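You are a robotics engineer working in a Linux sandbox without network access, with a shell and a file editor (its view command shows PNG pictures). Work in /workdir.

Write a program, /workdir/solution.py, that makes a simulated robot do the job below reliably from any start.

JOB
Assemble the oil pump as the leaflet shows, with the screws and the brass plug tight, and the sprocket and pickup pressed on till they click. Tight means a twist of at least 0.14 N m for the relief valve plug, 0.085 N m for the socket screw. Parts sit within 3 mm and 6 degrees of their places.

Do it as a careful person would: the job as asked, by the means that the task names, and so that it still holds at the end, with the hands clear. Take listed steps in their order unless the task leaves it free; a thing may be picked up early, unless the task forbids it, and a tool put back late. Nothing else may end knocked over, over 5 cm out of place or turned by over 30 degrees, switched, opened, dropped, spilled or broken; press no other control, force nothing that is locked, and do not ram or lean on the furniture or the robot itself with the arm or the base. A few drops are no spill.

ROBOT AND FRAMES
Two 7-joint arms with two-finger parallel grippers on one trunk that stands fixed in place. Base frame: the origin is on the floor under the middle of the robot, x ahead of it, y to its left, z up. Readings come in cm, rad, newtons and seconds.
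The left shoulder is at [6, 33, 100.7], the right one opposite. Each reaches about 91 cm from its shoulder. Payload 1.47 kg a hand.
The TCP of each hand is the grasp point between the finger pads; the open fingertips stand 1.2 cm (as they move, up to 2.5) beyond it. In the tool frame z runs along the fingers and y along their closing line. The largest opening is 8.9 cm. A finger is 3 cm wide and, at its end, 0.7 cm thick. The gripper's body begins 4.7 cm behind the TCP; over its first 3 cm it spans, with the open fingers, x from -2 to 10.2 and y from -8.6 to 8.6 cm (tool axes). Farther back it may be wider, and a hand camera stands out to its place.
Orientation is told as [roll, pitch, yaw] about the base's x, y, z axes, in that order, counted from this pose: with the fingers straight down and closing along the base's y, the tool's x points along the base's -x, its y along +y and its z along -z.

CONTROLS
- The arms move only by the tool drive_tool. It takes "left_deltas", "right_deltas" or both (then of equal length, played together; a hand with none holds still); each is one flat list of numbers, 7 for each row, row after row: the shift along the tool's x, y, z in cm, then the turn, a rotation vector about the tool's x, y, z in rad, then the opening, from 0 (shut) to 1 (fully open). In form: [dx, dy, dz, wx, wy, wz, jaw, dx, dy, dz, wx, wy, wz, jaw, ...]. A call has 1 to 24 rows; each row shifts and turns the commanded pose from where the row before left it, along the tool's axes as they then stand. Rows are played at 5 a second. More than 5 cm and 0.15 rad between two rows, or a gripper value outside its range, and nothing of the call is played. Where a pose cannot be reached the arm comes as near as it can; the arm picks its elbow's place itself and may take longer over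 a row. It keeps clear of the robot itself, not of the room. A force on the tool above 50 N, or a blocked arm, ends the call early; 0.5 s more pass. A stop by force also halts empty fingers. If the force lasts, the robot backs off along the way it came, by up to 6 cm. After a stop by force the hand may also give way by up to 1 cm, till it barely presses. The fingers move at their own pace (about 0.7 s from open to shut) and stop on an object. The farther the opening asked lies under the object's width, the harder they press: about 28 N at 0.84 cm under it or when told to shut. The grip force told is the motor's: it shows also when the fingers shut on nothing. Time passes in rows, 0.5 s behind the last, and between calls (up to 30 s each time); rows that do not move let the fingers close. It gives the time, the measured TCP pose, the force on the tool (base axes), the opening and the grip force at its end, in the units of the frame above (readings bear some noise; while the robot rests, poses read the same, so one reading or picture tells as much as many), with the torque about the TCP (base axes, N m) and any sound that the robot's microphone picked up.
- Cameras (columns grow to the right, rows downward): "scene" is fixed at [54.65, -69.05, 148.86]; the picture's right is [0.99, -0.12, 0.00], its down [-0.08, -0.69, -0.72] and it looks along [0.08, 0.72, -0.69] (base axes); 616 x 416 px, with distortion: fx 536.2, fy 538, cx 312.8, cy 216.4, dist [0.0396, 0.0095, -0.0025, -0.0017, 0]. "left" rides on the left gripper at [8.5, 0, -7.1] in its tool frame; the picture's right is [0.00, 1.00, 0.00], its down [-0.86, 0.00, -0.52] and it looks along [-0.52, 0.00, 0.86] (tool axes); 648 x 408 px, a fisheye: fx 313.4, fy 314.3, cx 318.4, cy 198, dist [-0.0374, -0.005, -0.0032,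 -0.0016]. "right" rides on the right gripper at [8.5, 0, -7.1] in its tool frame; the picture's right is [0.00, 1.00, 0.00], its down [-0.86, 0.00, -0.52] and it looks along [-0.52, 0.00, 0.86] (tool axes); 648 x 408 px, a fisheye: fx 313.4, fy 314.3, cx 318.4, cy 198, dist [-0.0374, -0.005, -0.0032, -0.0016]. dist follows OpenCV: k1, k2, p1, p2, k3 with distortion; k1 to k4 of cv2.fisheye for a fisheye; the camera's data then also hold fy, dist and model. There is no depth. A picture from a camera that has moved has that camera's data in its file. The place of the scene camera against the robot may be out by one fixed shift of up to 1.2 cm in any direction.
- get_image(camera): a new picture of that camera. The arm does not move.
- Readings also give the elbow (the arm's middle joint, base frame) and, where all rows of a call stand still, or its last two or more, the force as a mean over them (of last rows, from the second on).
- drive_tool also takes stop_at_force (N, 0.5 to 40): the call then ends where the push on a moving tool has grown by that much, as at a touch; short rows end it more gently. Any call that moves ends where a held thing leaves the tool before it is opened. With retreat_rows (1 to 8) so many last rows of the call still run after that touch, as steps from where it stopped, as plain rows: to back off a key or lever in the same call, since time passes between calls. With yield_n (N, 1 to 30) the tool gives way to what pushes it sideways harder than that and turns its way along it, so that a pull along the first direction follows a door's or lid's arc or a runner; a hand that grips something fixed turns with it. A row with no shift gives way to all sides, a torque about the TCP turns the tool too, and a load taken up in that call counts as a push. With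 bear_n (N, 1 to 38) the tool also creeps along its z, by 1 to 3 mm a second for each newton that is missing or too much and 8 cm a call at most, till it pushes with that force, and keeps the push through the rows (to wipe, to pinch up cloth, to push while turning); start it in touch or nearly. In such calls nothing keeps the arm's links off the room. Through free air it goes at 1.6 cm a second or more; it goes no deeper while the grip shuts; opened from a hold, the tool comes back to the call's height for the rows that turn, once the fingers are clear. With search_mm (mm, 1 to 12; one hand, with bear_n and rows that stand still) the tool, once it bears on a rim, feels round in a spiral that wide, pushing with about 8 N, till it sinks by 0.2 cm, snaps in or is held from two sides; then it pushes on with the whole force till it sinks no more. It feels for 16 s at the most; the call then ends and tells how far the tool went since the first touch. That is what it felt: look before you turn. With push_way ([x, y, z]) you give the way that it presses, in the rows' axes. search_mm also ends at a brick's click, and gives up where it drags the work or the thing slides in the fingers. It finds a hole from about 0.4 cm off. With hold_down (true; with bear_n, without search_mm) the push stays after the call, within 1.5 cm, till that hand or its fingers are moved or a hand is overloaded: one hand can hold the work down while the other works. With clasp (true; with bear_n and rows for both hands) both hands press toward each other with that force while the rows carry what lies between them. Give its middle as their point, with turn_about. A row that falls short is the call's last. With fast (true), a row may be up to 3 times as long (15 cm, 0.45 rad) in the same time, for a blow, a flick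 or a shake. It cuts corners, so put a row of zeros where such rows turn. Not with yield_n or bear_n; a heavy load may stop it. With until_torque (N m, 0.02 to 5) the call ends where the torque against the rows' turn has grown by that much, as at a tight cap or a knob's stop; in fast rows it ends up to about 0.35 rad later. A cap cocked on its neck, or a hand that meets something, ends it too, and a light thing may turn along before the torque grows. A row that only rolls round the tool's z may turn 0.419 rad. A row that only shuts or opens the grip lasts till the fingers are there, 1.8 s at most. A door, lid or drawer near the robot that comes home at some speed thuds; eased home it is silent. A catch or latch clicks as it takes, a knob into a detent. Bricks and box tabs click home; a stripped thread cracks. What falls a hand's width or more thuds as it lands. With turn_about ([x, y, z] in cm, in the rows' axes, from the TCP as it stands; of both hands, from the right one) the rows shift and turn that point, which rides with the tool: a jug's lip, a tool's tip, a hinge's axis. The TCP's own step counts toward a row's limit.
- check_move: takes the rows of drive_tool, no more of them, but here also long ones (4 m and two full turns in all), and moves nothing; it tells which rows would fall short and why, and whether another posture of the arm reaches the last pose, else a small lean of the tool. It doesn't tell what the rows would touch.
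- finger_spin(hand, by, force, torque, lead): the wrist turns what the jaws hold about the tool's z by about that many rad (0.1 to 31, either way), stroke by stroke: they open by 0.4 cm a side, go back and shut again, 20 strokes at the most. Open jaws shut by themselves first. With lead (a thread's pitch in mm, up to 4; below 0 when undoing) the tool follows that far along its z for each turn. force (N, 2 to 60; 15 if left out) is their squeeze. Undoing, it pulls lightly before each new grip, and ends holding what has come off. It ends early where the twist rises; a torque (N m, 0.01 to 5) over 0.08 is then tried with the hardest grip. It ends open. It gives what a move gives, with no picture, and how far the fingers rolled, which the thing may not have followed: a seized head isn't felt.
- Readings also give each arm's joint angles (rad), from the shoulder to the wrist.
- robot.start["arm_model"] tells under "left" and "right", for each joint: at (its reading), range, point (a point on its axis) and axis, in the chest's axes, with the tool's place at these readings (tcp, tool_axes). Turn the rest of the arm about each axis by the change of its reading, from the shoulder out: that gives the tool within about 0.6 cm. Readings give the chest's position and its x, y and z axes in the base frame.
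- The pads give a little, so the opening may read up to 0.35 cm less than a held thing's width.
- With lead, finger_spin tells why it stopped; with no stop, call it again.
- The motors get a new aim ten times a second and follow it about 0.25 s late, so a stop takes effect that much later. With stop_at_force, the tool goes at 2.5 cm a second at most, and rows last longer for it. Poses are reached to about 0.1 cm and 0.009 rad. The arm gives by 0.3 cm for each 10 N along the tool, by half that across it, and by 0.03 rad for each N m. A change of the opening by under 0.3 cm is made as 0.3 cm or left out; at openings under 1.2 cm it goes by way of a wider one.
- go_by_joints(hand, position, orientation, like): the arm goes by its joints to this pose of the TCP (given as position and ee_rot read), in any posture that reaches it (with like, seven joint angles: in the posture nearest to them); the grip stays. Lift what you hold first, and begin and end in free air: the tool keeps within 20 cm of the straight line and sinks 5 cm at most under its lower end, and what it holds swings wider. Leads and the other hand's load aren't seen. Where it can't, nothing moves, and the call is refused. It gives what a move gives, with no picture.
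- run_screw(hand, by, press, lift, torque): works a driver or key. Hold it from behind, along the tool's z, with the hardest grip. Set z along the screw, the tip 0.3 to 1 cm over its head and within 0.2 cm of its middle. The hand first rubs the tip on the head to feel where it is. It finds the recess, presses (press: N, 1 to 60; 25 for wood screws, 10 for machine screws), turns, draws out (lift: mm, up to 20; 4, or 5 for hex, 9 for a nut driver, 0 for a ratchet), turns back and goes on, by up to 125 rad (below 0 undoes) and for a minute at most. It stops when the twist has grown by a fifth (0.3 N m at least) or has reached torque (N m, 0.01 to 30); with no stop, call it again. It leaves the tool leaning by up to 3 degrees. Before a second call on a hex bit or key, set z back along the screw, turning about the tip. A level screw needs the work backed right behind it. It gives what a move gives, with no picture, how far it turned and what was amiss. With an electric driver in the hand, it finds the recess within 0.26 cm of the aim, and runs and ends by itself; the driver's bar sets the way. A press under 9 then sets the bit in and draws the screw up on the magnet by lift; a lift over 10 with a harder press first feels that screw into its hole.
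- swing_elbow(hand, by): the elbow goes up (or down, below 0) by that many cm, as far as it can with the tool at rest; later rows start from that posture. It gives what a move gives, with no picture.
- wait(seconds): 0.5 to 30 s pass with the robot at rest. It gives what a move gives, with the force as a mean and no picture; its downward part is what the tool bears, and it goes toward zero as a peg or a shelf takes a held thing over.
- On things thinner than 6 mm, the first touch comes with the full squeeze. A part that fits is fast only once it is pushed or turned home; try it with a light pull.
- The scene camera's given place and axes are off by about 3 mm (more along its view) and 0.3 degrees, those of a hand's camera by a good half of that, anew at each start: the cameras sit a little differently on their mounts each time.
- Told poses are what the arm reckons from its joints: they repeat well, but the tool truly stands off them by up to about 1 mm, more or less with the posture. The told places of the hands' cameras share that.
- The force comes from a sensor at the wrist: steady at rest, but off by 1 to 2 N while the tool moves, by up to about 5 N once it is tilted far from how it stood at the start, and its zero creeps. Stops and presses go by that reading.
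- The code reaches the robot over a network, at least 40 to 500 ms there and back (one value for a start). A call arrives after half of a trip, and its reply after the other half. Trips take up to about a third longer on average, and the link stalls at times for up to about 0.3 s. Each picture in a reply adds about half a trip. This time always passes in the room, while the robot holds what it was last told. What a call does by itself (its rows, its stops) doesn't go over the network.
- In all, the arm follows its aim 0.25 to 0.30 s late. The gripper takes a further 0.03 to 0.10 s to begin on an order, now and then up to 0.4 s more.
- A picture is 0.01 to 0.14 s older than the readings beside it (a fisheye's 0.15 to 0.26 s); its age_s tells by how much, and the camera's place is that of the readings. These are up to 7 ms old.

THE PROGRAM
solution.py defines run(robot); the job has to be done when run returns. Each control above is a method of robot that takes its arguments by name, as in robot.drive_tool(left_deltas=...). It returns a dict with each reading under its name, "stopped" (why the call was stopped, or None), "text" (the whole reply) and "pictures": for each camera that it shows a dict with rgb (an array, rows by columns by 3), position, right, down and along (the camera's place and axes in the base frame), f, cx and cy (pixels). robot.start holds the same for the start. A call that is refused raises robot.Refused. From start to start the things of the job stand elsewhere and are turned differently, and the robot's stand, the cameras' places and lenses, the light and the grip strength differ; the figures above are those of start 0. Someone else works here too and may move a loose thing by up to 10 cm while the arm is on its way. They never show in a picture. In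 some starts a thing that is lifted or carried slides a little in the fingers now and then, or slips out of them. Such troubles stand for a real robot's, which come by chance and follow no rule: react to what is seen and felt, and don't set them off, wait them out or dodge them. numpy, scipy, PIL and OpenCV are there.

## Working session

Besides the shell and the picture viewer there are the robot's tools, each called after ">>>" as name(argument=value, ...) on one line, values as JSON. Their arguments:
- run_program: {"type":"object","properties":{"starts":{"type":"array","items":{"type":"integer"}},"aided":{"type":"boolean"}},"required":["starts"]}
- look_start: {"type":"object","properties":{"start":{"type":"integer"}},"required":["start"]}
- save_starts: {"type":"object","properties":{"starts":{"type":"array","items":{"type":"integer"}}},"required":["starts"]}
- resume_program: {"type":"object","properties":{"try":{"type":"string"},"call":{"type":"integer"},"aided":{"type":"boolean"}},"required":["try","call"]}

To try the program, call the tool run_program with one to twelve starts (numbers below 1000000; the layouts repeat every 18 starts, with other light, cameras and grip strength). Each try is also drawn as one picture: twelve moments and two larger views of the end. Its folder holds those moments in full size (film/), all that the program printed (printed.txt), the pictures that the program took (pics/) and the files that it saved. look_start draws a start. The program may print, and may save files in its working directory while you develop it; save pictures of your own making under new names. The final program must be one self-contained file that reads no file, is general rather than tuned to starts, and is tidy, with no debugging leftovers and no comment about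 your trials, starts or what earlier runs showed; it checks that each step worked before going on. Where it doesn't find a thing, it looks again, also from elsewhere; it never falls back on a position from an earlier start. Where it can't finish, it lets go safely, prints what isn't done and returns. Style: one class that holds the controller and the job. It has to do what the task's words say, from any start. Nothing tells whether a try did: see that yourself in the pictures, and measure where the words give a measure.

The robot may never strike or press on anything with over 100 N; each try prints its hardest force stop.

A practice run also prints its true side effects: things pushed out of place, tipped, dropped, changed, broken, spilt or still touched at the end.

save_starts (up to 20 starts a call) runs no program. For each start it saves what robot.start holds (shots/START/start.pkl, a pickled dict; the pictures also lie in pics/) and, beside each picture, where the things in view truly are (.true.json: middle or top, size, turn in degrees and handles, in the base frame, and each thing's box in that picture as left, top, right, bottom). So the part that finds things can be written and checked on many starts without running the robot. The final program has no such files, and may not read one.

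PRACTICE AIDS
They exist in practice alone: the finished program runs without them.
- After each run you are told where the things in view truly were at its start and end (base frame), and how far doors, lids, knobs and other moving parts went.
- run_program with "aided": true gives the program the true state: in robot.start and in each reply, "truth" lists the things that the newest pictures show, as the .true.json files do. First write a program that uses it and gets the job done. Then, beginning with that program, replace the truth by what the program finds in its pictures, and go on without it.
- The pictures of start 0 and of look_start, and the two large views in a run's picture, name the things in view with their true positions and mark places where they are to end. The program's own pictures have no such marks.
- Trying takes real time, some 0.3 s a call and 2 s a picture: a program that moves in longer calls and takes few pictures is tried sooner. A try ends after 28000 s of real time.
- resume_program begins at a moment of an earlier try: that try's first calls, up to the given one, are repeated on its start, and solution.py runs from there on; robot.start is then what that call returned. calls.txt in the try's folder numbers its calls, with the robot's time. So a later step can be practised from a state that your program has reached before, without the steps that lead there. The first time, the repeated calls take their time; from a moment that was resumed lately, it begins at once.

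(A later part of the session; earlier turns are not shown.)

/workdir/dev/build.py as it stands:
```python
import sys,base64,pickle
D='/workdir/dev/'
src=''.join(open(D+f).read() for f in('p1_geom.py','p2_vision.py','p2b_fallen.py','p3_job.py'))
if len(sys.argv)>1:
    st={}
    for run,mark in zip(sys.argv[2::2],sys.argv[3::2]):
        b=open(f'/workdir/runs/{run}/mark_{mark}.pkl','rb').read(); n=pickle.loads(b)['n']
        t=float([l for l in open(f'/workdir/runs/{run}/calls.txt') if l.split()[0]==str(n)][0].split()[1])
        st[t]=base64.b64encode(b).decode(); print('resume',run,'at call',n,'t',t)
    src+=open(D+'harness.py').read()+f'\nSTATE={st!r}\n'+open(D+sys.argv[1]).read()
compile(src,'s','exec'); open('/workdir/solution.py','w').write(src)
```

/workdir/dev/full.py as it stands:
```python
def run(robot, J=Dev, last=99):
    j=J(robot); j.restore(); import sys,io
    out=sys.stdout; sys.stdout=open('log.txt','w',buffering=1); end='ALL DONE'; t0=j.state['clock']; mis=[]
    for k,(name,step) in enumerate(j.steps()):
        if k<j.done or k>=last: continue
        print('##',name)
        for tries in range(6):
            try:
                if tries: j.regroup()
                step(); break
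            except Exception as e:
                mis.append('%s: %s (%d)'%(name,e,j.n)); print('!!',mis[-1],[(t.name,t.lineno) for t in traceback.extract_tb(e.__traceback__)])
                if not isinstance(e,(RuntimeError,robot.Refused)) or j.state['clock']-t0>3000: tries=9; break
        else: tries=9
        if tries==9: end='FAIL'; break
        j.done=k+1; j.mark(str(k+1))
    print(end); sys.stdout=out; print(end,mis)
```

```bash
cd /workdir/runs && for r in 041* 043* 046*; do echo -n "${r: -3} "; grep "   cal " $r/log.txt | head -2 | sed 's/  */ /g; s/ cal //' | tr '\n' '|'; echo; done
```

```text
123 [60.35 -0.86 73.99 4.69] [ 0.1 0.03 -0.12] [-0.4 0.36 0.26]|[60.26 -1.05 73.97 4.69] [ 0.23 -0.07 0.2 ] [-0.09 0.09 0.02]|
124 [60.06 -1.44 73.9 -1.57] [-0.13 0.09 0.28] [-0.26 0.31 -0.2 ]|[60.01 -1.41 74.02 -1.58] [-0.02 0.01 -0.43] [ 0.23 -0.13 0.55]|
125 [59.98 -1.08 73.82 -1.58] [ 0.08 -0.02 0.08] [-0.25 -0.33 0.59]|[60.01 -1.05 74.01 -1.57] [-0.06 -0.09 0.18] [0.15 0.24 0.08]|
126 [60.1 -1. 73.89 -1.57] [-0.03 -0.06 -0.17] [-0.01 0.41 -0.09]|[60.03 -0.98 74.04 -1.58] [ 0.06 0.27 -0.19] [-0.21 0.03 0.87]|
127 [60.08 -1.17 73.93 -1.57] [-0.13 0.06 -0.12] [ 0.12 0.29 -0.11]|[60.11 -1.12 74.02 -1.56] [-0.15 0. 0.29] [ 0. 0.49 -0.8 ]|
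128 [60.25 -1.23 73.98 -1.56] [-0.1 0.15 0.04] [-0.34 0.23 -0.58]|[60.2 -1.18 74.09 -1.56] [-0. 0.12 -0.36] [-0.18 0.09 -0.35]|
129 [60.16 -1.34 73.89 -1.57] [-0.02 0.13 0.17] [-0.03 -0.06 0.38]|[60.12 -1.34 74.04 -1.59] [0.15 0.24 0.01] [ 0.43 -0.73 1.63]|
130 [60.37 -1.42 73.96 -1.6 ] [0.18 0. 0.13] [-0.48 -0.85 2.25]|[60.18 -1.33 74.15 -1.57] [ 0. 0.16 -0.44] [-0.26 -0.19 0.27]|
131 [60.09 -1. 73.81 -1.57] [-0.08 -0.24 0.02] [-0. 0.05 -0.01]|[60.1 -1.04 73.99 -1.57] [-0.18 0.16 0.07] [0.07 0.02 0.02]|
132 [60.3 -1.11 73.96 -1.58] [-0.01 0.12 -0.18] [-0.5 0.48 0.05]|[60.21 -1.08 74.02 -1.58] [0.06 0.04 0.15] [-0.17 -0.02 -0.07]|
133 [59.77 -1.13 74.05 4.79] [-0.06 0.06 0. ] [-0.27 -0.21 0.96]|[59.67 -1.24 73.97 4.79] [ 0.01 -0.05 0.2 ] [-0.12 -0.21 0.62]|
134 [59.93 -1.02 74. -1.58] [ 0.03 -0.09 -0. ] [-0.11 -0.07 0.39]|[59.97 -1.09 74.02 -1.57] [ 0.03 -0.13 0.41] [-0.47 0.1 -0.44]|
135 [60.15 -0.77 73.91 -1.56] [ 0.14 -0.04 -0.17] [-0.3 0.12 -0.48]|[60.22 -0.83 73.92 -1.57] [0.08 0.11 0.34] [-0.01 -0.04 0.83]|
136 [60.17 -1.08 73.86 -1.57] [ 0.06 -0.02 0.14] [-0.01 0.46 -0.09]|[60.19 -1.13 74.19 -1.56] [-0.09 0.08 0.01] [-0.29 0.46 -1.17]|
137 [60.31 -1.11 74. -1.56] [-0.06 0.15 -0.26] [-0.08 0.15 -0.6 ]|[60.36 -1.16 73.98 -1.56] [ 0.01 -0.16 -0.17] [-0.54 0.61 -0.39]|
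138 [60.09 -1.01 73.94 -1.57] [ 0.1 -0.02 -0.14] [-0.38 -0. -0.7 ]|[60.09 -1.04 74.02 -1.57] [-0.06 -0.23 0.01] [-0.1 -0.24 -0.14]|
139 [60.22 -0.83 73.91 -1.56] [ 0.16 -0.06 -0.13] [-0.29 0.29 -0.63]|[60.25 -0.96 74.03 -1.56] [ 0.08 0.05 -0.1 ] [-0.09 0.39 -0.24]|
140 [60.18 -0.62 74.04 -1.57] [ 0.17 -0.07 -0.3 ] [-0.01 -0.02 0.11]|[60.09 -0.67 74.1 -1.57] [ 0.1 0. -0.14] [-0.2 0.33 0.17]|
141 [60.48 -1.27 74.1 4.67] [-0.01 0.19 0.44] [ 0.03 -0.03 0.73]|[60.35 -1.31 74.08 4.68] [-0.04 0.03 -0.27] [-0.2 0.22 -0.28]|
142 [60.21 -0.98 74.06 -1.57] [ 0.11 0. -0.08] [0.14 0.18 0.07]|[60.17 -0.97 74.03 -1.57] [-0.01 0.03 -0.05] [-0.36 0.38 -0.13]|
143 [60.25 -1.2 73.93 -1.58] [ 0.06 -0.01 -0.02] [-0.29 -0.33 0.16]|[60.2 -1.26 74.04 -1.57] [0. 0.05 0.08] [-0.05 0.3 -0.62]|
144 [60.19 -0.59 73.9 -1.58] [ 0.13 -0.11 -0.41] [ 0.05 -0.04 0.32]|[60.09 -0.57 74.1 -1.58] [ 0.16 -0. -0.08] [-0.31 0.12 0.63]|
145 [60. -0.88 74.08 -1.58] [-0.05 -0.17 -0.04] [-0.32 0.3 0.43]|[60.11 -0.94 74.06 -1.57] [0.1 0.06 0.25] [ 0.02 -0.15 0.19]|
146 [60.17 -0.8 73.96 -1.57] [-0.02 -0.11 -0.32] [-0.27 0.03 0.66]|[60.12 -0.76 74.05 -1.56] [-0.05 0.14 0.01] [ 0.17 0.11 -0.2 ]|
147 [59.98 -0.82 73.88 -1.56] [-0.05 0.04 0.31] [-0.16 0.3 -1.01]|[60.09 -0.77 74.14 -1.59] [0.24 0.03 0.08] [-0.14 -0.97 2.46]|
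148 [60.26 -1.32 74.01 -1.57] [-0.05 -0.01 0.02] [-0.49 0.17 0.07]|[60.24 -1.21 74.11 -1.57] [-0.15 0.15 -0.37] [-0.24 0.1 -0.3 ]|
149 [60.39 -1.06 73.94 -1.57] [-0.06 0.15 -0.08] [-0.39 -0.02 -0.11]|[60.44 -0.71 74.89 -1.61] [ 0.25 0.39 -0.65] [ 0.36 -1.08 3.37]|
150 [60.09 -1.34 73.96 -1.58] [ 0.05 -0.01 0.22] [-0.28 -0.26 0.62]|[59.99 -1.48 74. -1.57] [ 0.08 0.09 -0.38] [ 0.04 0.06 -0.16]|
151 [59.62 -1.05 73.92 4.8 ] [-0.03 0.03 -0.02] [-0.04 0.76 -1.1 ]|[59.51 -0.96 74.03 4.8 ] [ 0. -0.07 -0.23] [ 0.28 0.23 -0.14]|
152 [60.05 -1.01 73.99 -1.56] [-0.15 0. -0.29] [-0.15 0.09 -0.29]|[60.05 -0.96 73.97 -1.57] [-0.01 0.03 0.13] [ 0.08 0.35 -0.19]|
153 [60.03 -1.06 73.97 -1.57] [-0.23 -0.09 -0.04] [-0.31 0.01 -0.85]|[60.13 -1.02 73.99 -1.58] [-0.08 -0.02 -0.23] [-0.26 0.25 -0.3 ]|
154 [60.19 -0.93 73.96 -1.58] [ 0.03 -0.09 -0.01] [-0.19 -0.11 1.51]|[60.07 -0.96 73.98 -1.57] [ 0.02 0.2 -0.11] [ 0.1 0.04 -0.02]|
155 [60.34 -0.93 73.98 -1.58] [ 0.16 -0.02 -0.09] [-0.11 -0.09 0.87]|[60.25 -0.94 74.01 -1.58] [ 0.08 0.21 -0.08] [-0.2 0.31 -0. ]|
156 [60.11 -1.28 74.04 -1.57] [0.08 0.12 0.11] [-0.2 -0.1 0.02]|[60.17 -1.28 74.02 -1.57] [-0.13 -0.2 0.22] [-0.16 0.13 -0.51]|
157 [60.22 -1.13 73.98 -1.57] [0.09 0.15 0.22] [-0.01 0.14 -0.27]|[60.15 -1.06 74.08 -1.57] [0.06 0.02 0.06] [-0.41 0.34 -0.49]|
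158 [60.17 -1.03 73.95 -1.55] [-0.21 0.05 0.1 ] [ 0.03 0.81 -1.92]|[60.35 -1.22 74.03 -1.57] [-0.02 0.16 -0.04] [-0.11 0.26 -0.25]|
```

```bash
cd /workdir/runs && for r in 041* 043* 046*; do echo -n "${r: -3} "; awk '/## fit the spindle/{on=1} /## screw in/{on=0} on' $r/log.txt | grep "inserted housing" | sed -E 's/.*calls ([0-9]+).*/\1/' | tr '\n' ' '; echo; done | paste - - - | column -t -s$'\t'
```

```text
bash: column: command not found
```

```bash
cd /workdir/dev && cat > t7.py <<'E'
import re,glob,numpy as np
T=[]
for d in sorted(glob.glob('/workdir/runs/04[136]_*')):
    L=open(d+'/log.txt').read()
    out=[]
    for sec in L.split('## ')[1:]:
        name=sec.split('\n')[0]
        c=re.findall(r'inserted housing \S+ of \S+ calls (\d+)',sec)
        if c: out.append('/'.join(c))
        if name=='fit the plunger':
            z=re.findall(r'housing 1.0 \[([^]]*)\]',sec); e=re.findall(r'excess (\S+)',sec)
            if z and e: T.append((float(z[-1].split()[2]),float(e[-1])))
        if name=='fit the drive gear': dg=' '.join(a+'>'+b for a,b in re.findall(r'press \d+ \S+ (\S+) -> (\S+)',sec)[:5])+' e'+' '.join(re.findall(r'excess (\S+)',sec))
    print(d[-3:],' '.join(out),'|',dg)
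T=np.array(T); print(T.sum(1).round(2), T.sum(1).mean(), T.sum(1).std(), T[:,0].mean(), T[:,0].std())
E
python3 t7.py
```

```text
123 7 14 6 11 16 13 11 5 8 5 8 7 5 5 | 7.46>7.45 e0.05
124 9 14 5 13 12 5 5 7 6 5 5 5 13 5 | 7.38>7.38 e-0.02
125 5 12 5 11 11 6 6 12 5 5 5 5 11 5 | 7.40>7.40 e0.00
126 6 12 5 14 10 5 6 8 5 5 9 5 5 5 | 7.35>7.35 e-0.05
127 5 5 5 15 | 1.51>1.50 1.52>1.48 1.49>1.50 7.38>7.39 e-0.01
128 9 5 5 12 12 5 7 10 10 6 5 5 10 5 | 7.32>7.33 e-0.07
129 5 5 5 11 13 5 5 5 5 10 7 5 | 7.41>7.41 e0.01
130 11 9 12 13 12 5 10 7 6 5 6 5 5 5 | 0.94>0.69 7.29>7.28 e-0.12
131 6 6 11 13 12 11 5 15 5 5 9 5 9 5 | 1.10>0.50 7.41>7.40 e0.00
132 9 14 5 15 13 7 5 6 6 5 5 5 11 5 | 7.38>7.38 e-0.02
133 5 6 9 12 13 6 5 5 7 5 5 10 8 5 | 1.02>0.63 7.40>7.40 e0.00
134 9 12 10 17 15 12 5 10 6 5 5 6 12 6 | 7.39>7.39 e-0.01
135 10 6 10 11 11 10 10 10 7 5 5 5 5 5 | 1.12>0.64 7.47>7.46 e0.06
136 6 5 5 17 14 5 6 5 5 7 5 8 11 5 | 7.37>7.37 e-0.03
137 9 5 5 12 12 11 5 5 5 5 6 5 11 8 | 7.40>7.39 e-0.01
138 9 13 10 12 12 16 5 5 6 6 5 5 6 6 | 7.33>7.33 e-0.07
139 10 6 9 14 33 5 5 5 5 5 5 6 11 6 | 1.03>0.47 7.37>7.37 e-0.03
140 5 5 11 14 15 6 5 5 5 5 5 10 5 6 | 0.90>0.60 7.30>7.30 e-0.10
141 6 5 6 15 12 10 6 10 5 10 5 5 5 5 | 7.34>7.35 e-0.05
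142 5 5 5 12 11 9 5 5 5 5 6 6 5 6 | 7.41>7.40 e0.00
143 11 12 9 14 12 5 5 5 10 10 5 5 11 5 | 0.94>0.56 7.41>7.40 e0.00
144 5 13 7 13 16 7 5 5 5 10 7 6 10 5 | 7.32>7.32 e-0.08
145 10 5 9 13 11 5 5 5 5 7 5 5 11 7 | 1.06>0.49 7.35>7.35 e-0.05
146 13 5 7 15 11 10 10 6 5 6 6 8 9 5 | 7.37>7.37 e-0.03
147 11 5 195/280 | 2.62>2.62 2.59>2.60 2.26>1.06 2.53>2.46 2.46>2.44 e-0.48 -0.54
148 10 5 14 12 13 5 5 5 5 10 5 5 10 6 | 0.95>0.59 7.34>7.34 e-0.06
149  | 0.95>0.59 7.34>7.34 e-0.06
150 5 11 5 14 11 11 7 5 5 5 5 6 5 5 | 7.38>7.37 e-0.03
151 5 12 5 14 12 10 5 5 6 5 6 5 5 10 | 7.31>7.34 e-0.06
152 9 12 5 13 12 5 5 10 5 7 5 6 12 12 | 7.40>7.40 e0.00
153 10 6 9 14 14 5 5 5 5 6 7 5 5 5 | 0.94>0.62 7.37>7.37 e-0.03
154 9 7 10 13 12 5 5 6 5 5 5 7 11 5 | 1.02>0.52 7.41>7.41 e0.01
155 10 9 7 12 13 5 5 5 5 6 6 5 11 5 | 7.37>7.37 e-0.03
156 9 11 9 10 10 7 5 7 10 5 6 5 6 6 | 1.06>0.47 7.40>7.40 e-0.00
157 9 5 5 15 12 6 6 5 5 7 5 6 5 5 | 7.38>7.38 e-0.02
158 10 5 10 11 13 11 11 6 5 7 5 7 11 5 | 1.03>0.43 7.37>7.36 e-0.04
[74.09 74.11 74.09 74.09 74.11 74.07 74.18 74.08 74.09 74.05 74.07 74.07
 74.25 74.07 74.11 74.08 74.1  74.15 74.1  74.11 74.13 74.13 74.11 74.12
 74.11 74.08 74.06 74.11 74.03 74.06 74.11 74.1  74.09] 74.10030303030304 0.039040371372182164 74.01787878787879 0.05358412110779166
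```

```bash
cd /workdir/dev; wc -l p1_geom.py p2_vision.py p2b_fallen.py p3_job.py harness.py full.py build.py; cat p3_job.py | sed -n 1,520p
```

```text
   189 p1_geom.py
   162 p2_vision.py
   138 p2b_fallen.py
  1367 p3_job.py
   116 harness.py
    17 full.py
    11 build.py
  2000 total


# Room to move. A block is a box with round corners: (pose, half sides, rounding, bottom, top).

def solid(name, pose):
    return [(np.append(at(pose, middle), pose[3]), *rest) for middle, *rest in SHAPES[name]]


def beside(points, block):
    """How far each point is from the block as seen from above."""
    pose, half, rounding = block[:3]
    local = (points[..., :2] - pose[:2]) @ spin(pose[3])[:2, :2]
    return np.linalg.norm(np.maximum(abs(local) - half, 0), axis=-1) - rounding


def gaps(points, blocks):
    """How far each point is from the nearest block."""
    nearest = np.full(points.shape[:-1], 99.0)
    for block in blocks:
        height = points[..., 2] - block[0][2]
        nearest = np.minimum(nearest, np.maximum(beside(points, block), np.maximum(height - block[4], block[3] - height)))
    return nearest


def clearance(points, blocks):
    """How far each point stays from the blocks while it comes straight down to its place."""
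    return gaps(points, [(*block[:3], -np.inf, block[4]) for block in blocks])


def underside(name):
    """Points round the lower edges of a thing, in its frame."""
    points = []
    for middle, half, rounding, bottom, _ in SHAPES[name]:
        points.append(ring(middle, rounding, bottom, 12)[:, :3])
        if any(half):
            points.append(box(half[0] + rounding, half[1] + rounding, bottom)[:, :3])
    return np.vstack(points)


def footprint(name, pose):
    return pose[:3] + underside(name) @ spin(pose[3]).T


def hand_boxes(width):
    """The wrist, the gripper's body, the camera, and the fingers with their links, as corner pairs in the tool's frame."""
    gap, tip = width / 2, fingertip(width)
    boxes = [([-4.4, -4.4, -20.0], [4.4, 4.4, -7.7]), ([-2.0, -4.2 - gap, -7.7], [2.0, 4.2 + gap, -4.7]),
             ([2.0, -2.0, -12.0], [10.2, 2.0, -4.7])]
    for low, high in (([-1.5, gap, tip - 4.2], [1.5, gap + 0.7, tip]),
                      ([-1.3, gap + 0.5, -4.7], [1.3, gap + 1.5, tip - 1.25]),
                      ([-1.9, gap + 0.4, -4.7], [1.9, gap + 4.2, tip - 3.8])):
        boxes += [(low, high), (np.multiply(low, [1, -1, 1]), np.multiply(high, [1, -1, 1]))]
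    return boxes


def hand_points(width):
    return np.vstack([np.stack(np.meshgrid(*[np.linspace(a, b, min(int(abs(b - a) / 0.8) + 2, 7)) for a, b in zip(*corners)]),
                               -1).reshape(-1, 3) for corners in hand_boxes(width)])


def shoulder(hand):
    return np.array([6.0, 33.0 * SIDE[hand], 100.7])


def stretch(hand, tcp, tool):
    """The distance from shoulder to wrist that a pose of the tool takes."""
    arm = tcp - 24.7 * tool[:, 2] - shoulder(hand)
    along = arm @ tool[:, 2]
    return np.hypot(np.linalg.norm(arm - along[..., None] * tool[:, 2], axis=-1) - 7.6, along)


def outward(hand, point):
    """The yaw in the middle of the wrist's range, at which the camera is on the side away from the shoulder."""
    dx, dy = point[:2] - shoulder(hand)[:2]
    return np.arctan2(dy, dx) + SIDE[hand] * PI


def in_range(hand, point, yaw, period=2 * PI):
    """The yaw nearest to the middle of the wrist's range that differs from yaw by whole periods."""
    return outward(hand, point) + wrap(yaw - outward(hand, point), period)


def stance(hand, tcp, tool):
    """The yaw and lean that give these axes of the tool."""
    lean = tool[:2, 2] / np.sinc(np.arccos(np.clip(-tool[2, 2], -1, 1)) / PI)
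    forward = -(attitude(0, -lean) @ attitude(0) @ tool)[:, 0]
    return in_range(hand, tcp, np.arctan2(forward[1], forward[0])), lean


def aim(goal, yaw, lean=(0, 0), local=(0, 0, 0)):
    """A pose of the tool that has its point local at goal."""
    tool = attitude(yaw, lean)
    return SimpleNamespace(goal=goal, yaw=yaw, lean=np.array(lean, float), local=np.array(local, float), tool=tool,
                           tcp=goal - tool @ local)


def raised(target, height):
    return aim(target.goal + height * UP, target.yaw, target.lean, target.local)


def reaches(hand, target, rise=5.0, limit=MAX_STRETCH):
    """Whether the arm gets to an aim, and to the same aim raised by rise."""
    return (abs(target.yaw - outward(hand, target.tcp)) < 2.7
            and max(stretch(hand, target.tcp + np.outer([0, rise], UP), target.tool)) < limit)


def poise(hand, held, place, yaw):
    """The aim that has a held part upright, with its foot at place and turned to yaw."""
    return aim(place, *stance(hand, place, spin(yaw) @ held.axes.T), held.foot)


def holding(name, tcp, tool, origin, axes, point):
    """How a part sits in the hand once the pads have shut on this point of it."""
    return SimpleNamespace(name=name, foot=(origin - tcp) @ tool - [0, (point - tcp) @ tool[:, 1], 0], axes=tool.T @ axes)


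def nearer_hand(point):
    return "left" if point[1] > 0 else "right"


def other(hand):
    return "left" if hand == "right" else "right"


class PumpAssembly:
    """Drives both arms through the leaflet's steps. A step that goes wrong raises RuntimeError."""

    def __init__(self, robot):
        self.robot = robot
        self.state = robot.start
        self.mishaps = (RuntimeError, LookupError, ValueError, robot.Refused)
        self.opening = {hand: FULL_OPEN for hand in SIDE}
        self.mount = {hand: np.zeros(6) for hand in SIDE}
        self.bench = {hand: BENCH_GUESS for hand in SIDE}
        self.held = {hand: None for hand in SIDE}
        self.busy = None
        self.where = {}
        self.stock = {name: list(spots) for layout in RACKS.values() for name, spots in layout.items()}
        self.fitted = []
        self.work_place = None
        self.snaps = 0
        self.last_place = None
        self.last_hole = None
        self.doubts = []
        self.tippings = 0
        self.key_aside = np.zeros(2)
        self.random = np.random.default_rng(0)

    # ---------------------------------------------------------------- moving

    def call(self, control, **arguments):
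        self.state = getattr(self.robot, control)(**arguments)
        self.snaps += any(sound in str(self.state.get("heard")) for sound in ("snap", "click"))
        for hand, held in self.held.items():
            if held and (self.width(hand) < 0.2 or "left the tool" in str(self.state["stopped"])):
                self.held[hand], self.last_place = None, self.pose(hand)[0]
                raise RuntimeError(f"the {held.name} slipped out of the {hand} hand")

    def pose(self, hand):
        turn = Rotation.from_euler("xyz", self.state[hand + "_ee_rot"]).as_matrix()
        return np.array(self.state[hand + "_position"], float), turn @ attitude(0)

    def point(self, hand, local):
        tcp, tool = self.pose(hand)
        return tcp + tool @ local

    def wrist(self, hand):
        """The last joint's angle, counted clockwise as seen from above."""
        return -SIDE[hand] * self.state[hand + "_joint angles"][6]

    def stance(self, hand):
        """The tool's yaw and lean now; the wrist's angle tells which way round it is wound."""
        tcp, tool = self.pose(hand)
        (yaw, lean), rough = stance(hand, tcp, tool), outward(hand, tcp) - self.wrist(hand)
        return rough + wrap(yaw - rough), lean

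    def width(self, hand):
        return self.state[hand + "_grip_width"]

    def force(self, hand):
        return np.array(self.state.get(hand + "_mean force", self.state[hand + "_contact_force"]))

    def drive(self, hand, rows, **options):
        """Plays rows of shift and turn at the present opening; tells whether they all ran."""
        rows = np.c_[rows, np.full(len(rows), self.opening[hand] / FULL_OPEN)]
        for first in range(0, len(rows), 24):
            self.call("drive_tool", **{hand + "_deltas": rows[first:first + 24].ravel().tolist()}, **options)
            if self.state["stopped"]:
                return False
        return True

    def shift(self, hand, way, step=3.0, **options):
        count = int(np.linalg.norm(way) / step) + 1
        return self.drive(hand, np.tile(np.r_[self.pose(hand)[1].T @ way / count, 0, 0, 0], (count, 1)), **options)

    def follow(self, hand, route, step=4.0, **options):
        """Moves the TCP in straight lines through a list of aims."""
        tcp, tool = self.pose(hand)
        rows, angles = [], np.hstack(self.stance(hand))
        for target in route:
            turn = np.r_[target.yaw, target.lean] - angles
            count = int(max(np.linalg.norm(target.tcp - tcp) / step, np.linalg.norm(turn) / 0.13)) + 1
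            for _ in range(count):
                angles = angles + turn / count
                following = attitude(angles[0], angles[1:])
                rows.append(np.r_[tool.T @ (target.tcp - tcp) / count, Rotation.from_matrix(tool.T @ following).as_rotvec()])
                tool = following
            tcp = target.tcp
        return self.drive(hand, np.array(rows), **options)

    def travel(self, hand, target, ignore=(), hover=False):
        """Goes to an aim: up, across clear of everything, and down unless it is to hover. The other arm first makes way."""
        if self.busy == other(hand):
            self.rest(other(hand))
        self.busy = hand
        start, (yaw, lean) = self.pose(hand)[0], self.stance(hand)
        end, held = target.tcp, self.held[hand]
        body = hand_points(max(self.width(hand), self.opening[hand]))
        if held:
            body = np.vstack([body, held.foot + skin(held.name) @ held.axes.T])
        shares = np.linspace(0, 1, int(np.linalg.norm(end - start) + 8 * abs(target.yaw - yaw)) + 2)
        swept = np.vstack([(start + s * (end - start)) * [1, 1, 0]
                           + body @ attitude(yaw + s * (target.yaw - yaw), lean + s * (target.lean - lean)).T for s in shares])
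        far = np.linalg.norm((end - start)[:2]) > 2.0
        level = self.bench[hand] + (3.3 if far else 0.5) - swept[:, 2].min()
        for block in self.blocks(ignore):
            near = beside(swept, block) < 1.0
            if near.any():
                level = max(level, block[0][2] + block[4] + 0.7 - swept[near, 2].min())
        route = [aim(np.append(start[:2], level), yaw, lean)] if level > start[2] + 0.05 else []
        route.append(raised(target, max(level - end[2], 0)))
        low = (end[2] + (body @ target.tool[2]).min() < self.bench[hand] + 3.0
               or clearance(end + body @ target.tool.T, self.blocks(ignore)).min() < 0.2)
        down = [target] if level > end[2] + 0.05 and not hover else []
        if (not self.follow(hand, route if low else route + down, 2.5 if held else 4.0)
                or low and down and not self.follow(hand, down, 0.5, stop_at_force=8)):
            raise RuntimeError(f"the {hand} arm was stopped on its way: {self.state['stopped']}")
        if np.linalg.norm(self.pose(hand)[0] - (route + down)[-1].tcp) > 1.0:
            raise RuntimeError(f"the {hand} arm fell short of its aim")

    def settle(self, hand, goal, local, tolerance=0.06):
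        """Takes out what the arm's dead band leaves between a point of the tool and its goal."""
        for _ in range(5):
            miss = goal - self.point(hand, local)
            if np.linalg.norm(miss[:2]) < tolerance and abs(miss[2]) < 0.1:
                break
            self.shift(hand, miss * (0.7 if np.linalg.norm(miss) < 0.2 else 1.0), 0.6)

    def descend(self, hand, target):
        """Brings the open fingers down round a thing."""
        self.follow(hand, [raised(target, self.point(hand, target.local)[2] - target.goal[2])], 1.0)
        if not self.follow(hand, [target], 0.5, stop_at_force=10):
            raise RuntimeError(f"the {hand} hand met something on its way down")

    def set_opening(self, hand, opening):
        self.opening[hand] = opening
        self.drive(hand, np.zeros((1, 6)))
        self.call("wait", seconds=0.5)

    def rest(self, hand):
        busy, self.busy = self.busy, None
        self.travel(hand, aim(np.array([55.0 if self.held[hand] else 48.0, 30.0 * SIDE[hand], 96.0]), SIDE[hand] * PI))
        self.busy = None if busy == hand else busy

    def press(self, hand, local, limit, floor, wiggle=0.0):
        """Pushes a point of the tool down step by step, till it reaches the height floor, something snaps, or
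        the force is at its limit. The arm's give is made up for, so that the push stays plumb. With wiggle,
        the tool also turns to and fro by that angle under the load."""
        tcp, tool = self.pose(hand)
        inward, start = unit((shoulder(hand) - tcp) * [1, 1, 0]), tcp + tool @ local
        asked, snaps = np.zeros(6), self.snaps
        pause = np.outer([1, 1, -1, -1, -1, -1, 1, 1, 0, 0] if wiggle else [0, 0], np.r_[0, 0, 0, wiggle / 2 * UP @ tool])
        for _ in range(24):
            force = self.force(hand)
            if self.snaps > snaps or force[2] > limit - 0.5 or self.point(hand, local)[2] < floor:
                break
            down, touching = np.clip(0.07 * (limit - force[2]), 0.08, 0.2 + 0.01 * force[2]), force[2] > 1
            way = touching * (0.36 * down * inward + 0.025 * force * [1, 1, 0]) - down * UP
            row = np.r_[way @ tool, 0.6 * touching * Rotation.from_matrix(self.pose(hand)[1].T @ tool).as_rotvec()]
            asked += row
            if not self.drive(hand, np.vstack([row, pause if touching else pause[-2:]]), turn_about=list(local)):
                return
        back = np.r_[(self.point(hand, local) - start) @ tool, 0, 0, 0] - asked
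        self.drive(hand, np.tile(back / 4, (4, 1)), turn_about=list(local))

    def roll(self, hand, angles, local, **options):
        """Rolls the tool clockwise, as seen from above, about a line through one of its points."""
        return self.drive(hand, np.outer(angles, [0, 0, 0, 0, 0, 1]), turn_about=list(local), **options)

    def twist(self, hand, local, torque):
        """Turns on in small steps till the wrist feels this torque, or the torque grows no more; tells whether
        it came near to it."""
        self.roll(hand, [-0.04, 0, 0], local)
        zero, felt = max(self.state[hand + "_wrist_torque"][2], 0), [0.0] * 4
        while felt[-1] < torque and not felt[-1] <= felt[-4] > 0.8 * torque and len(felt) < 22 and self.wrist(hand) < WRIST_RANGE:
            self.roll(hand, [0.045, 0, 0], local)
            felt.append(self.state[hand + "_wrist_torque"][2] - zero)
        self.roll(hand, [-0.08], local)
        return max(felt) > 0.8 * torque

    # ---------------------------------------------------------------- looking

    def solids(self, name, pose):
        """The blocks of a thing with all that stands in or on it."""
        parts = [(part, spot, HOLE_FLOOR[name]) for part in RACKS.get(name, []) for spot in self.stock[part]]
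        parts += self.fitted if name == "housing" else []
        return solid(name, pose) + [block for part, spot, z in parts for block in solid(part, np.append(at(pose, spot, z), pose[3]))]

    def blocks(self, ignore=()):
        """Everything that stands on the bench now."""
        return [block for name, pose in self.where.items() if name not in ignore for block in self.solids(name, pose)]

    def vacant(self, rack):
        """The place and radius of each empty hole of a rack."""
        return [(spot, SHAPES[part][0][2] + 0.04) for part, spots in RACKS[rack].items() for spot in spots
                if spot not in self.stock[part]]

    def has(self, name, hole=None):
        return sum(part == name and hole in (None, spot) for part, spot, _ in self.fitted)

    def look(self, hand):
        self.call("wait", seconds=0.5)
        picture = self.robot.get_image(camera=hand)["pictures"][hand]
        image = cv2.GaussianBlur(picture["rgb"].astype(np.float32), (0, 0), 0.6)
        image *= 110 / np.median(image[60:300, 120:520].mean(2))
        tcp, tool = self.pose(hand)
        view = SimpleNamespace(
            hand=hand, image=image, origin=np.array(picture["position"], float), tcp=tcp, tool=tool, width=self.width(hand),
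            axes=np.stack([picture["right"], picture["down"], picture["along"]], 1), dist=np.array(picture["dist"]),
            focal=np.array([picture["f"], picture["fy"]]), centre=np.array([picture["cx"], picture["cy"]]))
        return remounted(view, self.mount[hand])

    def unhidden(self, view, edges, pose, blocks):
        """The part of an outline that neither the blocks nor the hand's load hide."""
        if self.held[view.hand]:
            origin, axes = self.held_frame(view.hand)
            blocks = blocks + solid(self.held[view.hand].name, np.append(origin, np.arctan2(axes[1, 0], axes[0, 0])))
        points = placed(edges, pose)[:, None, :3]
        rays = points + unit(view.origin - points) * np.arange(0.3, 12, 0.25)[:, None]
        return edges[gaps(rays, blocks).min(1) > 0]

    def outline(self, name):
        """The edges that a thing has as it is now."""
        if name in RACKS:
            return np.vstack([OUTLINES[name]] + [holes([spot], radius, tallness(name), 10) for spot, radius in self.vacant(name)])
        return cover(DECK) if name == "housing" and self.has("cover") else OUTLINES[name]

    def match(self, view, name, centre, span, yaws, extra=()):
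        """The poses that a thing may have in a view, best first, with the share of its outline that meets edges."""
        edges, near, others, matches = self.outline(name), np.max(span) < 2, self.blocks([name]), []
        sought = edges[edges[:, 2] > 0]
        if near and name in RACKS:
            sought = np.vstack([self.unhidden(view, edges, centre, others + self.solids(name, centre)), sought[:1]])
        for pose, score in search(view, np.vstack([sought, *extra]), self.bench[view.hand], centre, span, yaws,
                                  *((0.1, 1) if near else (0.14, 4))):
            if near or gaps(pose[:3] + 0.2 * UP, others) > 1.0:
                for flip in (0, PI) if name in ("cover", "housing") and np.ptp(yaws) > 6 else (0,):
                    guess = pose + [0, 0, 0, flip]
                    seen = self.unhidden(view, edges, guess, others + self.solids(name, guess))
                    if len(seen) > len(sought) / 4:
                        found, share = fit(view, seen, guess, [1, 1, 0 if name in WHEELS else 0.2, 0.2])
                        matches.append(SimpleNamespace(name=name, pose=found, share=share, merit=share + score / 2))
        return sorted(matches, key=lambda match: -match.merit)

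    def locate(self, view, name):
        """Measures a thing anew, where it was or farther off; tells whether the view shows it."""
        known, any_yaw = self.where[name], all_yaws(name, OUTLINES[name])
        matches = self.match(view, name, known, 1.0, any_yaw if name in WHEELS else known[3] + np.linspace(-0.12, 0.12, 9))
        if not any(match.share > 0.6 for match in matches):
            matches += self.match(view, name, known, 11.0, any_yaw if name in LOOSE else known[3] + np.linspace(-1.4, 1.4, 71))
        matches = [match for match in matches if match.share > (0.55 if name in WHEELS else 0.42)]
        if matches:
            self.where[name] = max(matches, key=lambda match: match.merit).pose
        return bool(matches)

    def glance(self, hand, name, turn=0.0):
        """Measures a thing from well above it; tells whether that worked."""
        yaw = outward(hand, self.where[name]) + turn
        for back in (5, 9, 13):
            view = aim(at(self.where[name], (0, 0), 19.0) + back * np.append(heading(yaw), 0), yaw, -0.55 * heading(yaw))
            if reaches(hand, view):
                self.travel(hand, view)
                return self.locate(self.look(hand), name)
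        return False

    def spot(self, hand, name, anew=False):
        """Measures a thing from where the hand is, else (or anew) from higher up and from the sides, else over the
        whole bench."""
        if (anew or not self.locate(self.look(hand), name)) and not any(self.glance(hand, name, turn) for turn in (0, 1.0, -1.0)):
            del self.where[name]
            self.survey([name])

    def approach(self, hand, name, target, fitting=False):
        """Goes to target(), an aim that depends on where a thing is, and measures the thing from there.
        For fitting, a housing that has strayed from the work place is brought back first."""
        for _ in range(5):
            self.travel(hand, target())
            self.spot(hand, name)
            if fitting and self.strayed(2.5, 0.3):
                self.bring_housing(other(hand) if self.held[hand] else hand)
            elif np.linalg.norm(target().goal - self.point(hand, target().local)) < 1.0:
                return
        raise RuntimeError(f"the {hand} hand does not get to the {name}")

    def survey(self, names=tuple(OUTLINES)):
        """Looks down on the bench strip by strip and keeps the best match for each of these things."""
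        matches, missing = [], list(names)
        for x, strips in ((64.0, (19.0, -23.0, -2.0)), (67.0, (24.0, 9.0, -10.0, -26.0)), (56.0, (17.0, -20.0, -1.0))):
            if not missing:
                return
            for y in strips:
                hand = nearer_hand([x, y])
                self.travel(hand, aim(np.array([x, y, 93.3]), SIDE[hand] * PI, (0.61, 0)))
                view = self.look(hand)
                for name in missing:
                    extra = [CONTENTS[name]] if name in CONTENTS and not self.fitted else []
                    matches += self.match(view, name, [x + 7, y], (20, 16), all_yaws(name, OUTLINES[name]), extra)
            for match in sorted(matches, key=lambda match: (match.name in SYMMETRY, -match.merit)):
                sure = match.merit > (0.83 if match.name in SYMMETRY else 1.05)
                if sure and match.name in missing and gaps(match.pose[:3] + 0.2 * UP, self.blocks()) > 1.0:
                    self.where[match.name] = match.pose
                    missing.remove(match.name)
        if missing:
            raise RuntimeError("not to be seen: " + ", ".join(missing))

    def calibrate(self, hand):
        """Finds how the hand's camera really sits, from three views of the housing."""
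        self.opening[hand] = FULL_OPEN
        for _ in range(3):
            centre, views, poses = at(self.where["housing"], (0.5, 0), 10.0), [], []
            for turn, lean in ((-1.45, 0), (0, 0.55), (1.45, 0)):
                yaw = outward(hand, centre) + SIDE[hand] * turn
                self.travel(hand, aim(centre, yaw, -lean * heading(yaw)))
                views.append(self.look(hand))
                self.locate(views[-1], "housing")
                poses.append(self.where["housing"])
            values, share = align(lambda x: [(remounted(v, x[4:]), placed(OUTLINES["housing"], x[:4])) for v in views],
                                  np.r_[poses[-1], np.zeros(6)], [1, 1, 1, 0.3] + [0.3] * 3 + [0.005] * 3, (8, 5, 3, 2, 1.5))
            if share > 0.55 and np.ptp(poses, axis=0)[:2].max() < 1.0:
                self.where["housing"], self.bench[hand] = values[:4], values[2]
                self.mount[hand] += values[4:]
                return
        raise RuntimeError(f"the views of the {hand} camera do not agree")

    # ---------------------------------------------------------------- gripping

    def grip(self, hand, name, origin, axes, point, width=None):
        """Shuts the fingers on a point of a part, and notes how the part sits in the hand."""
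        held, opening = holding(name, *self.pose(hand), origin, axes, point), self.opening[hand]
        self.set_opening(hand, 0)
        if self.width(hand) < 0.25 or width and not width - 0.35 < self.width(hand) < width + 0.45:
            self.set_opening(hand, opening)
            raise RuntimeError(f"the {hand} hand did not get hold of the {name}")
        self.held[hand] = held

    def let_go(self, hand, opening, rise=3.5):
        self.held[hand] = None
        self.set_opening(hand, opening)
        self.shift(hand, rise * UP, 1.0)

    def held_frame(self, hand):
        tcp, tool = self.pose(hand)
        return tcp + tool @ self.held[hand].foot, tool @ self.held[hand].axes

    def inspect(self, hand, edges, slack, starts=(np.zeros(6),)):
        """Measures by eye how the held part sits in the hand."""
        held, view = self.held[hand], self.look(hand)
        change, share = max((fit(view, edges, start, slack, self.held_frame(hand)) for start in starts), key=lambda result: result[1])
        if share > 0.4:
            held.foot, held.axes = frame(change, (held.foot, held.axes))

    def bare_wood(self, hand, yaw):
        """An aim that has the held part upright just above a free spot of the bench, far from its edge if that can be."""
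        blocks, body = self.blocks(), hand_points(self.width(hand))

        def merit(target):
            return (min(gaps(target.goal - UP, blocks), 3.6) + min(self.room(raised(target, -1.5), body, blocks), 0)
                    + 3 * reaches(hand, target) - 0.02 * np.linalg.norm(target.goal - at(self.work_place, (0, 6))))

        return max((poise(hand, self.held[hand], at(self.work_place, spot, 1.8), yaw)
                    for spot in product(range(-8, 13, 2), (7.5, 9.5, -7.5))), key=merit)

    def gauge(self, hand, yaw):
        """Measures how far down the held part reaches, by a touch on the bench. The key's tip is also measured by eye,
        and where the key has swung aside in its usual grip, it is set straight with its tip on the bench."""
        held, swung = self.held[hand], None
        self.travel(hand, self.bare_wood(hand, yaw))
        for _ in range(4):
            if self.shift(hand, -2.8 * UP, 0.12, stop_at_force=3):
                raise RuntimeError(f"the {held.name} does not touch the bench")
            held.foot = held.foot - self.height(hand, held.foot) * UP @ self.pose(hand)[1]
            if swung is not None:
                self.shift(hand, -0.4 * UP, 0.2)
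                self.shift(hand, self.pose(hand)[1] @ swung, 0.1)
            self.shift(hand, 2.2 * UP, 1.0)
            if held.name != "key":
                return
            view = self.look(hand)
            tip = shaft_end(view, self.point(hand, held.foot))
            held.foot = held.foot if tip is None else (tip - view.tcp) @ view.tool
            swung = np.array([-0.7, 0, 0]) if tip is None else (held.foot - KEY_SEAT) * [0.8, 0.8, 0]
            if held.axes[2, 2] > -0.99 or np.linalg.norm(swung) < 0.5:
                return

    def take_racked(self, hand, name, turn, across=0.0):
        """Draws the next such part out of its rack, with the hand turned by turn against the rack."""
        if not self.stock[name]:
            raise RuntimeError(f"there is no {name} in the {RACK_OF[name]}")
        rack, (_, height, width), spot = RACK_OF[name], GRIPS[name], self.stock[name][0]
        local = [across, 0, fingertip(width)]

        def target(z):
            pose = self.where[rack]
            return aim(at(pose, spot, HOLE_FLOOR[rack] + z), in_range(hand, pose, pose[3] + turn), local=local)

        self.opening[hand] = 5.5
        self.approach(hand, rack, lambda: target(tallness(name) + 2.0))
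        if name != "key":
            self.set_opening(hand, width + 0.9)
        self.stock[name].pop(0)
```

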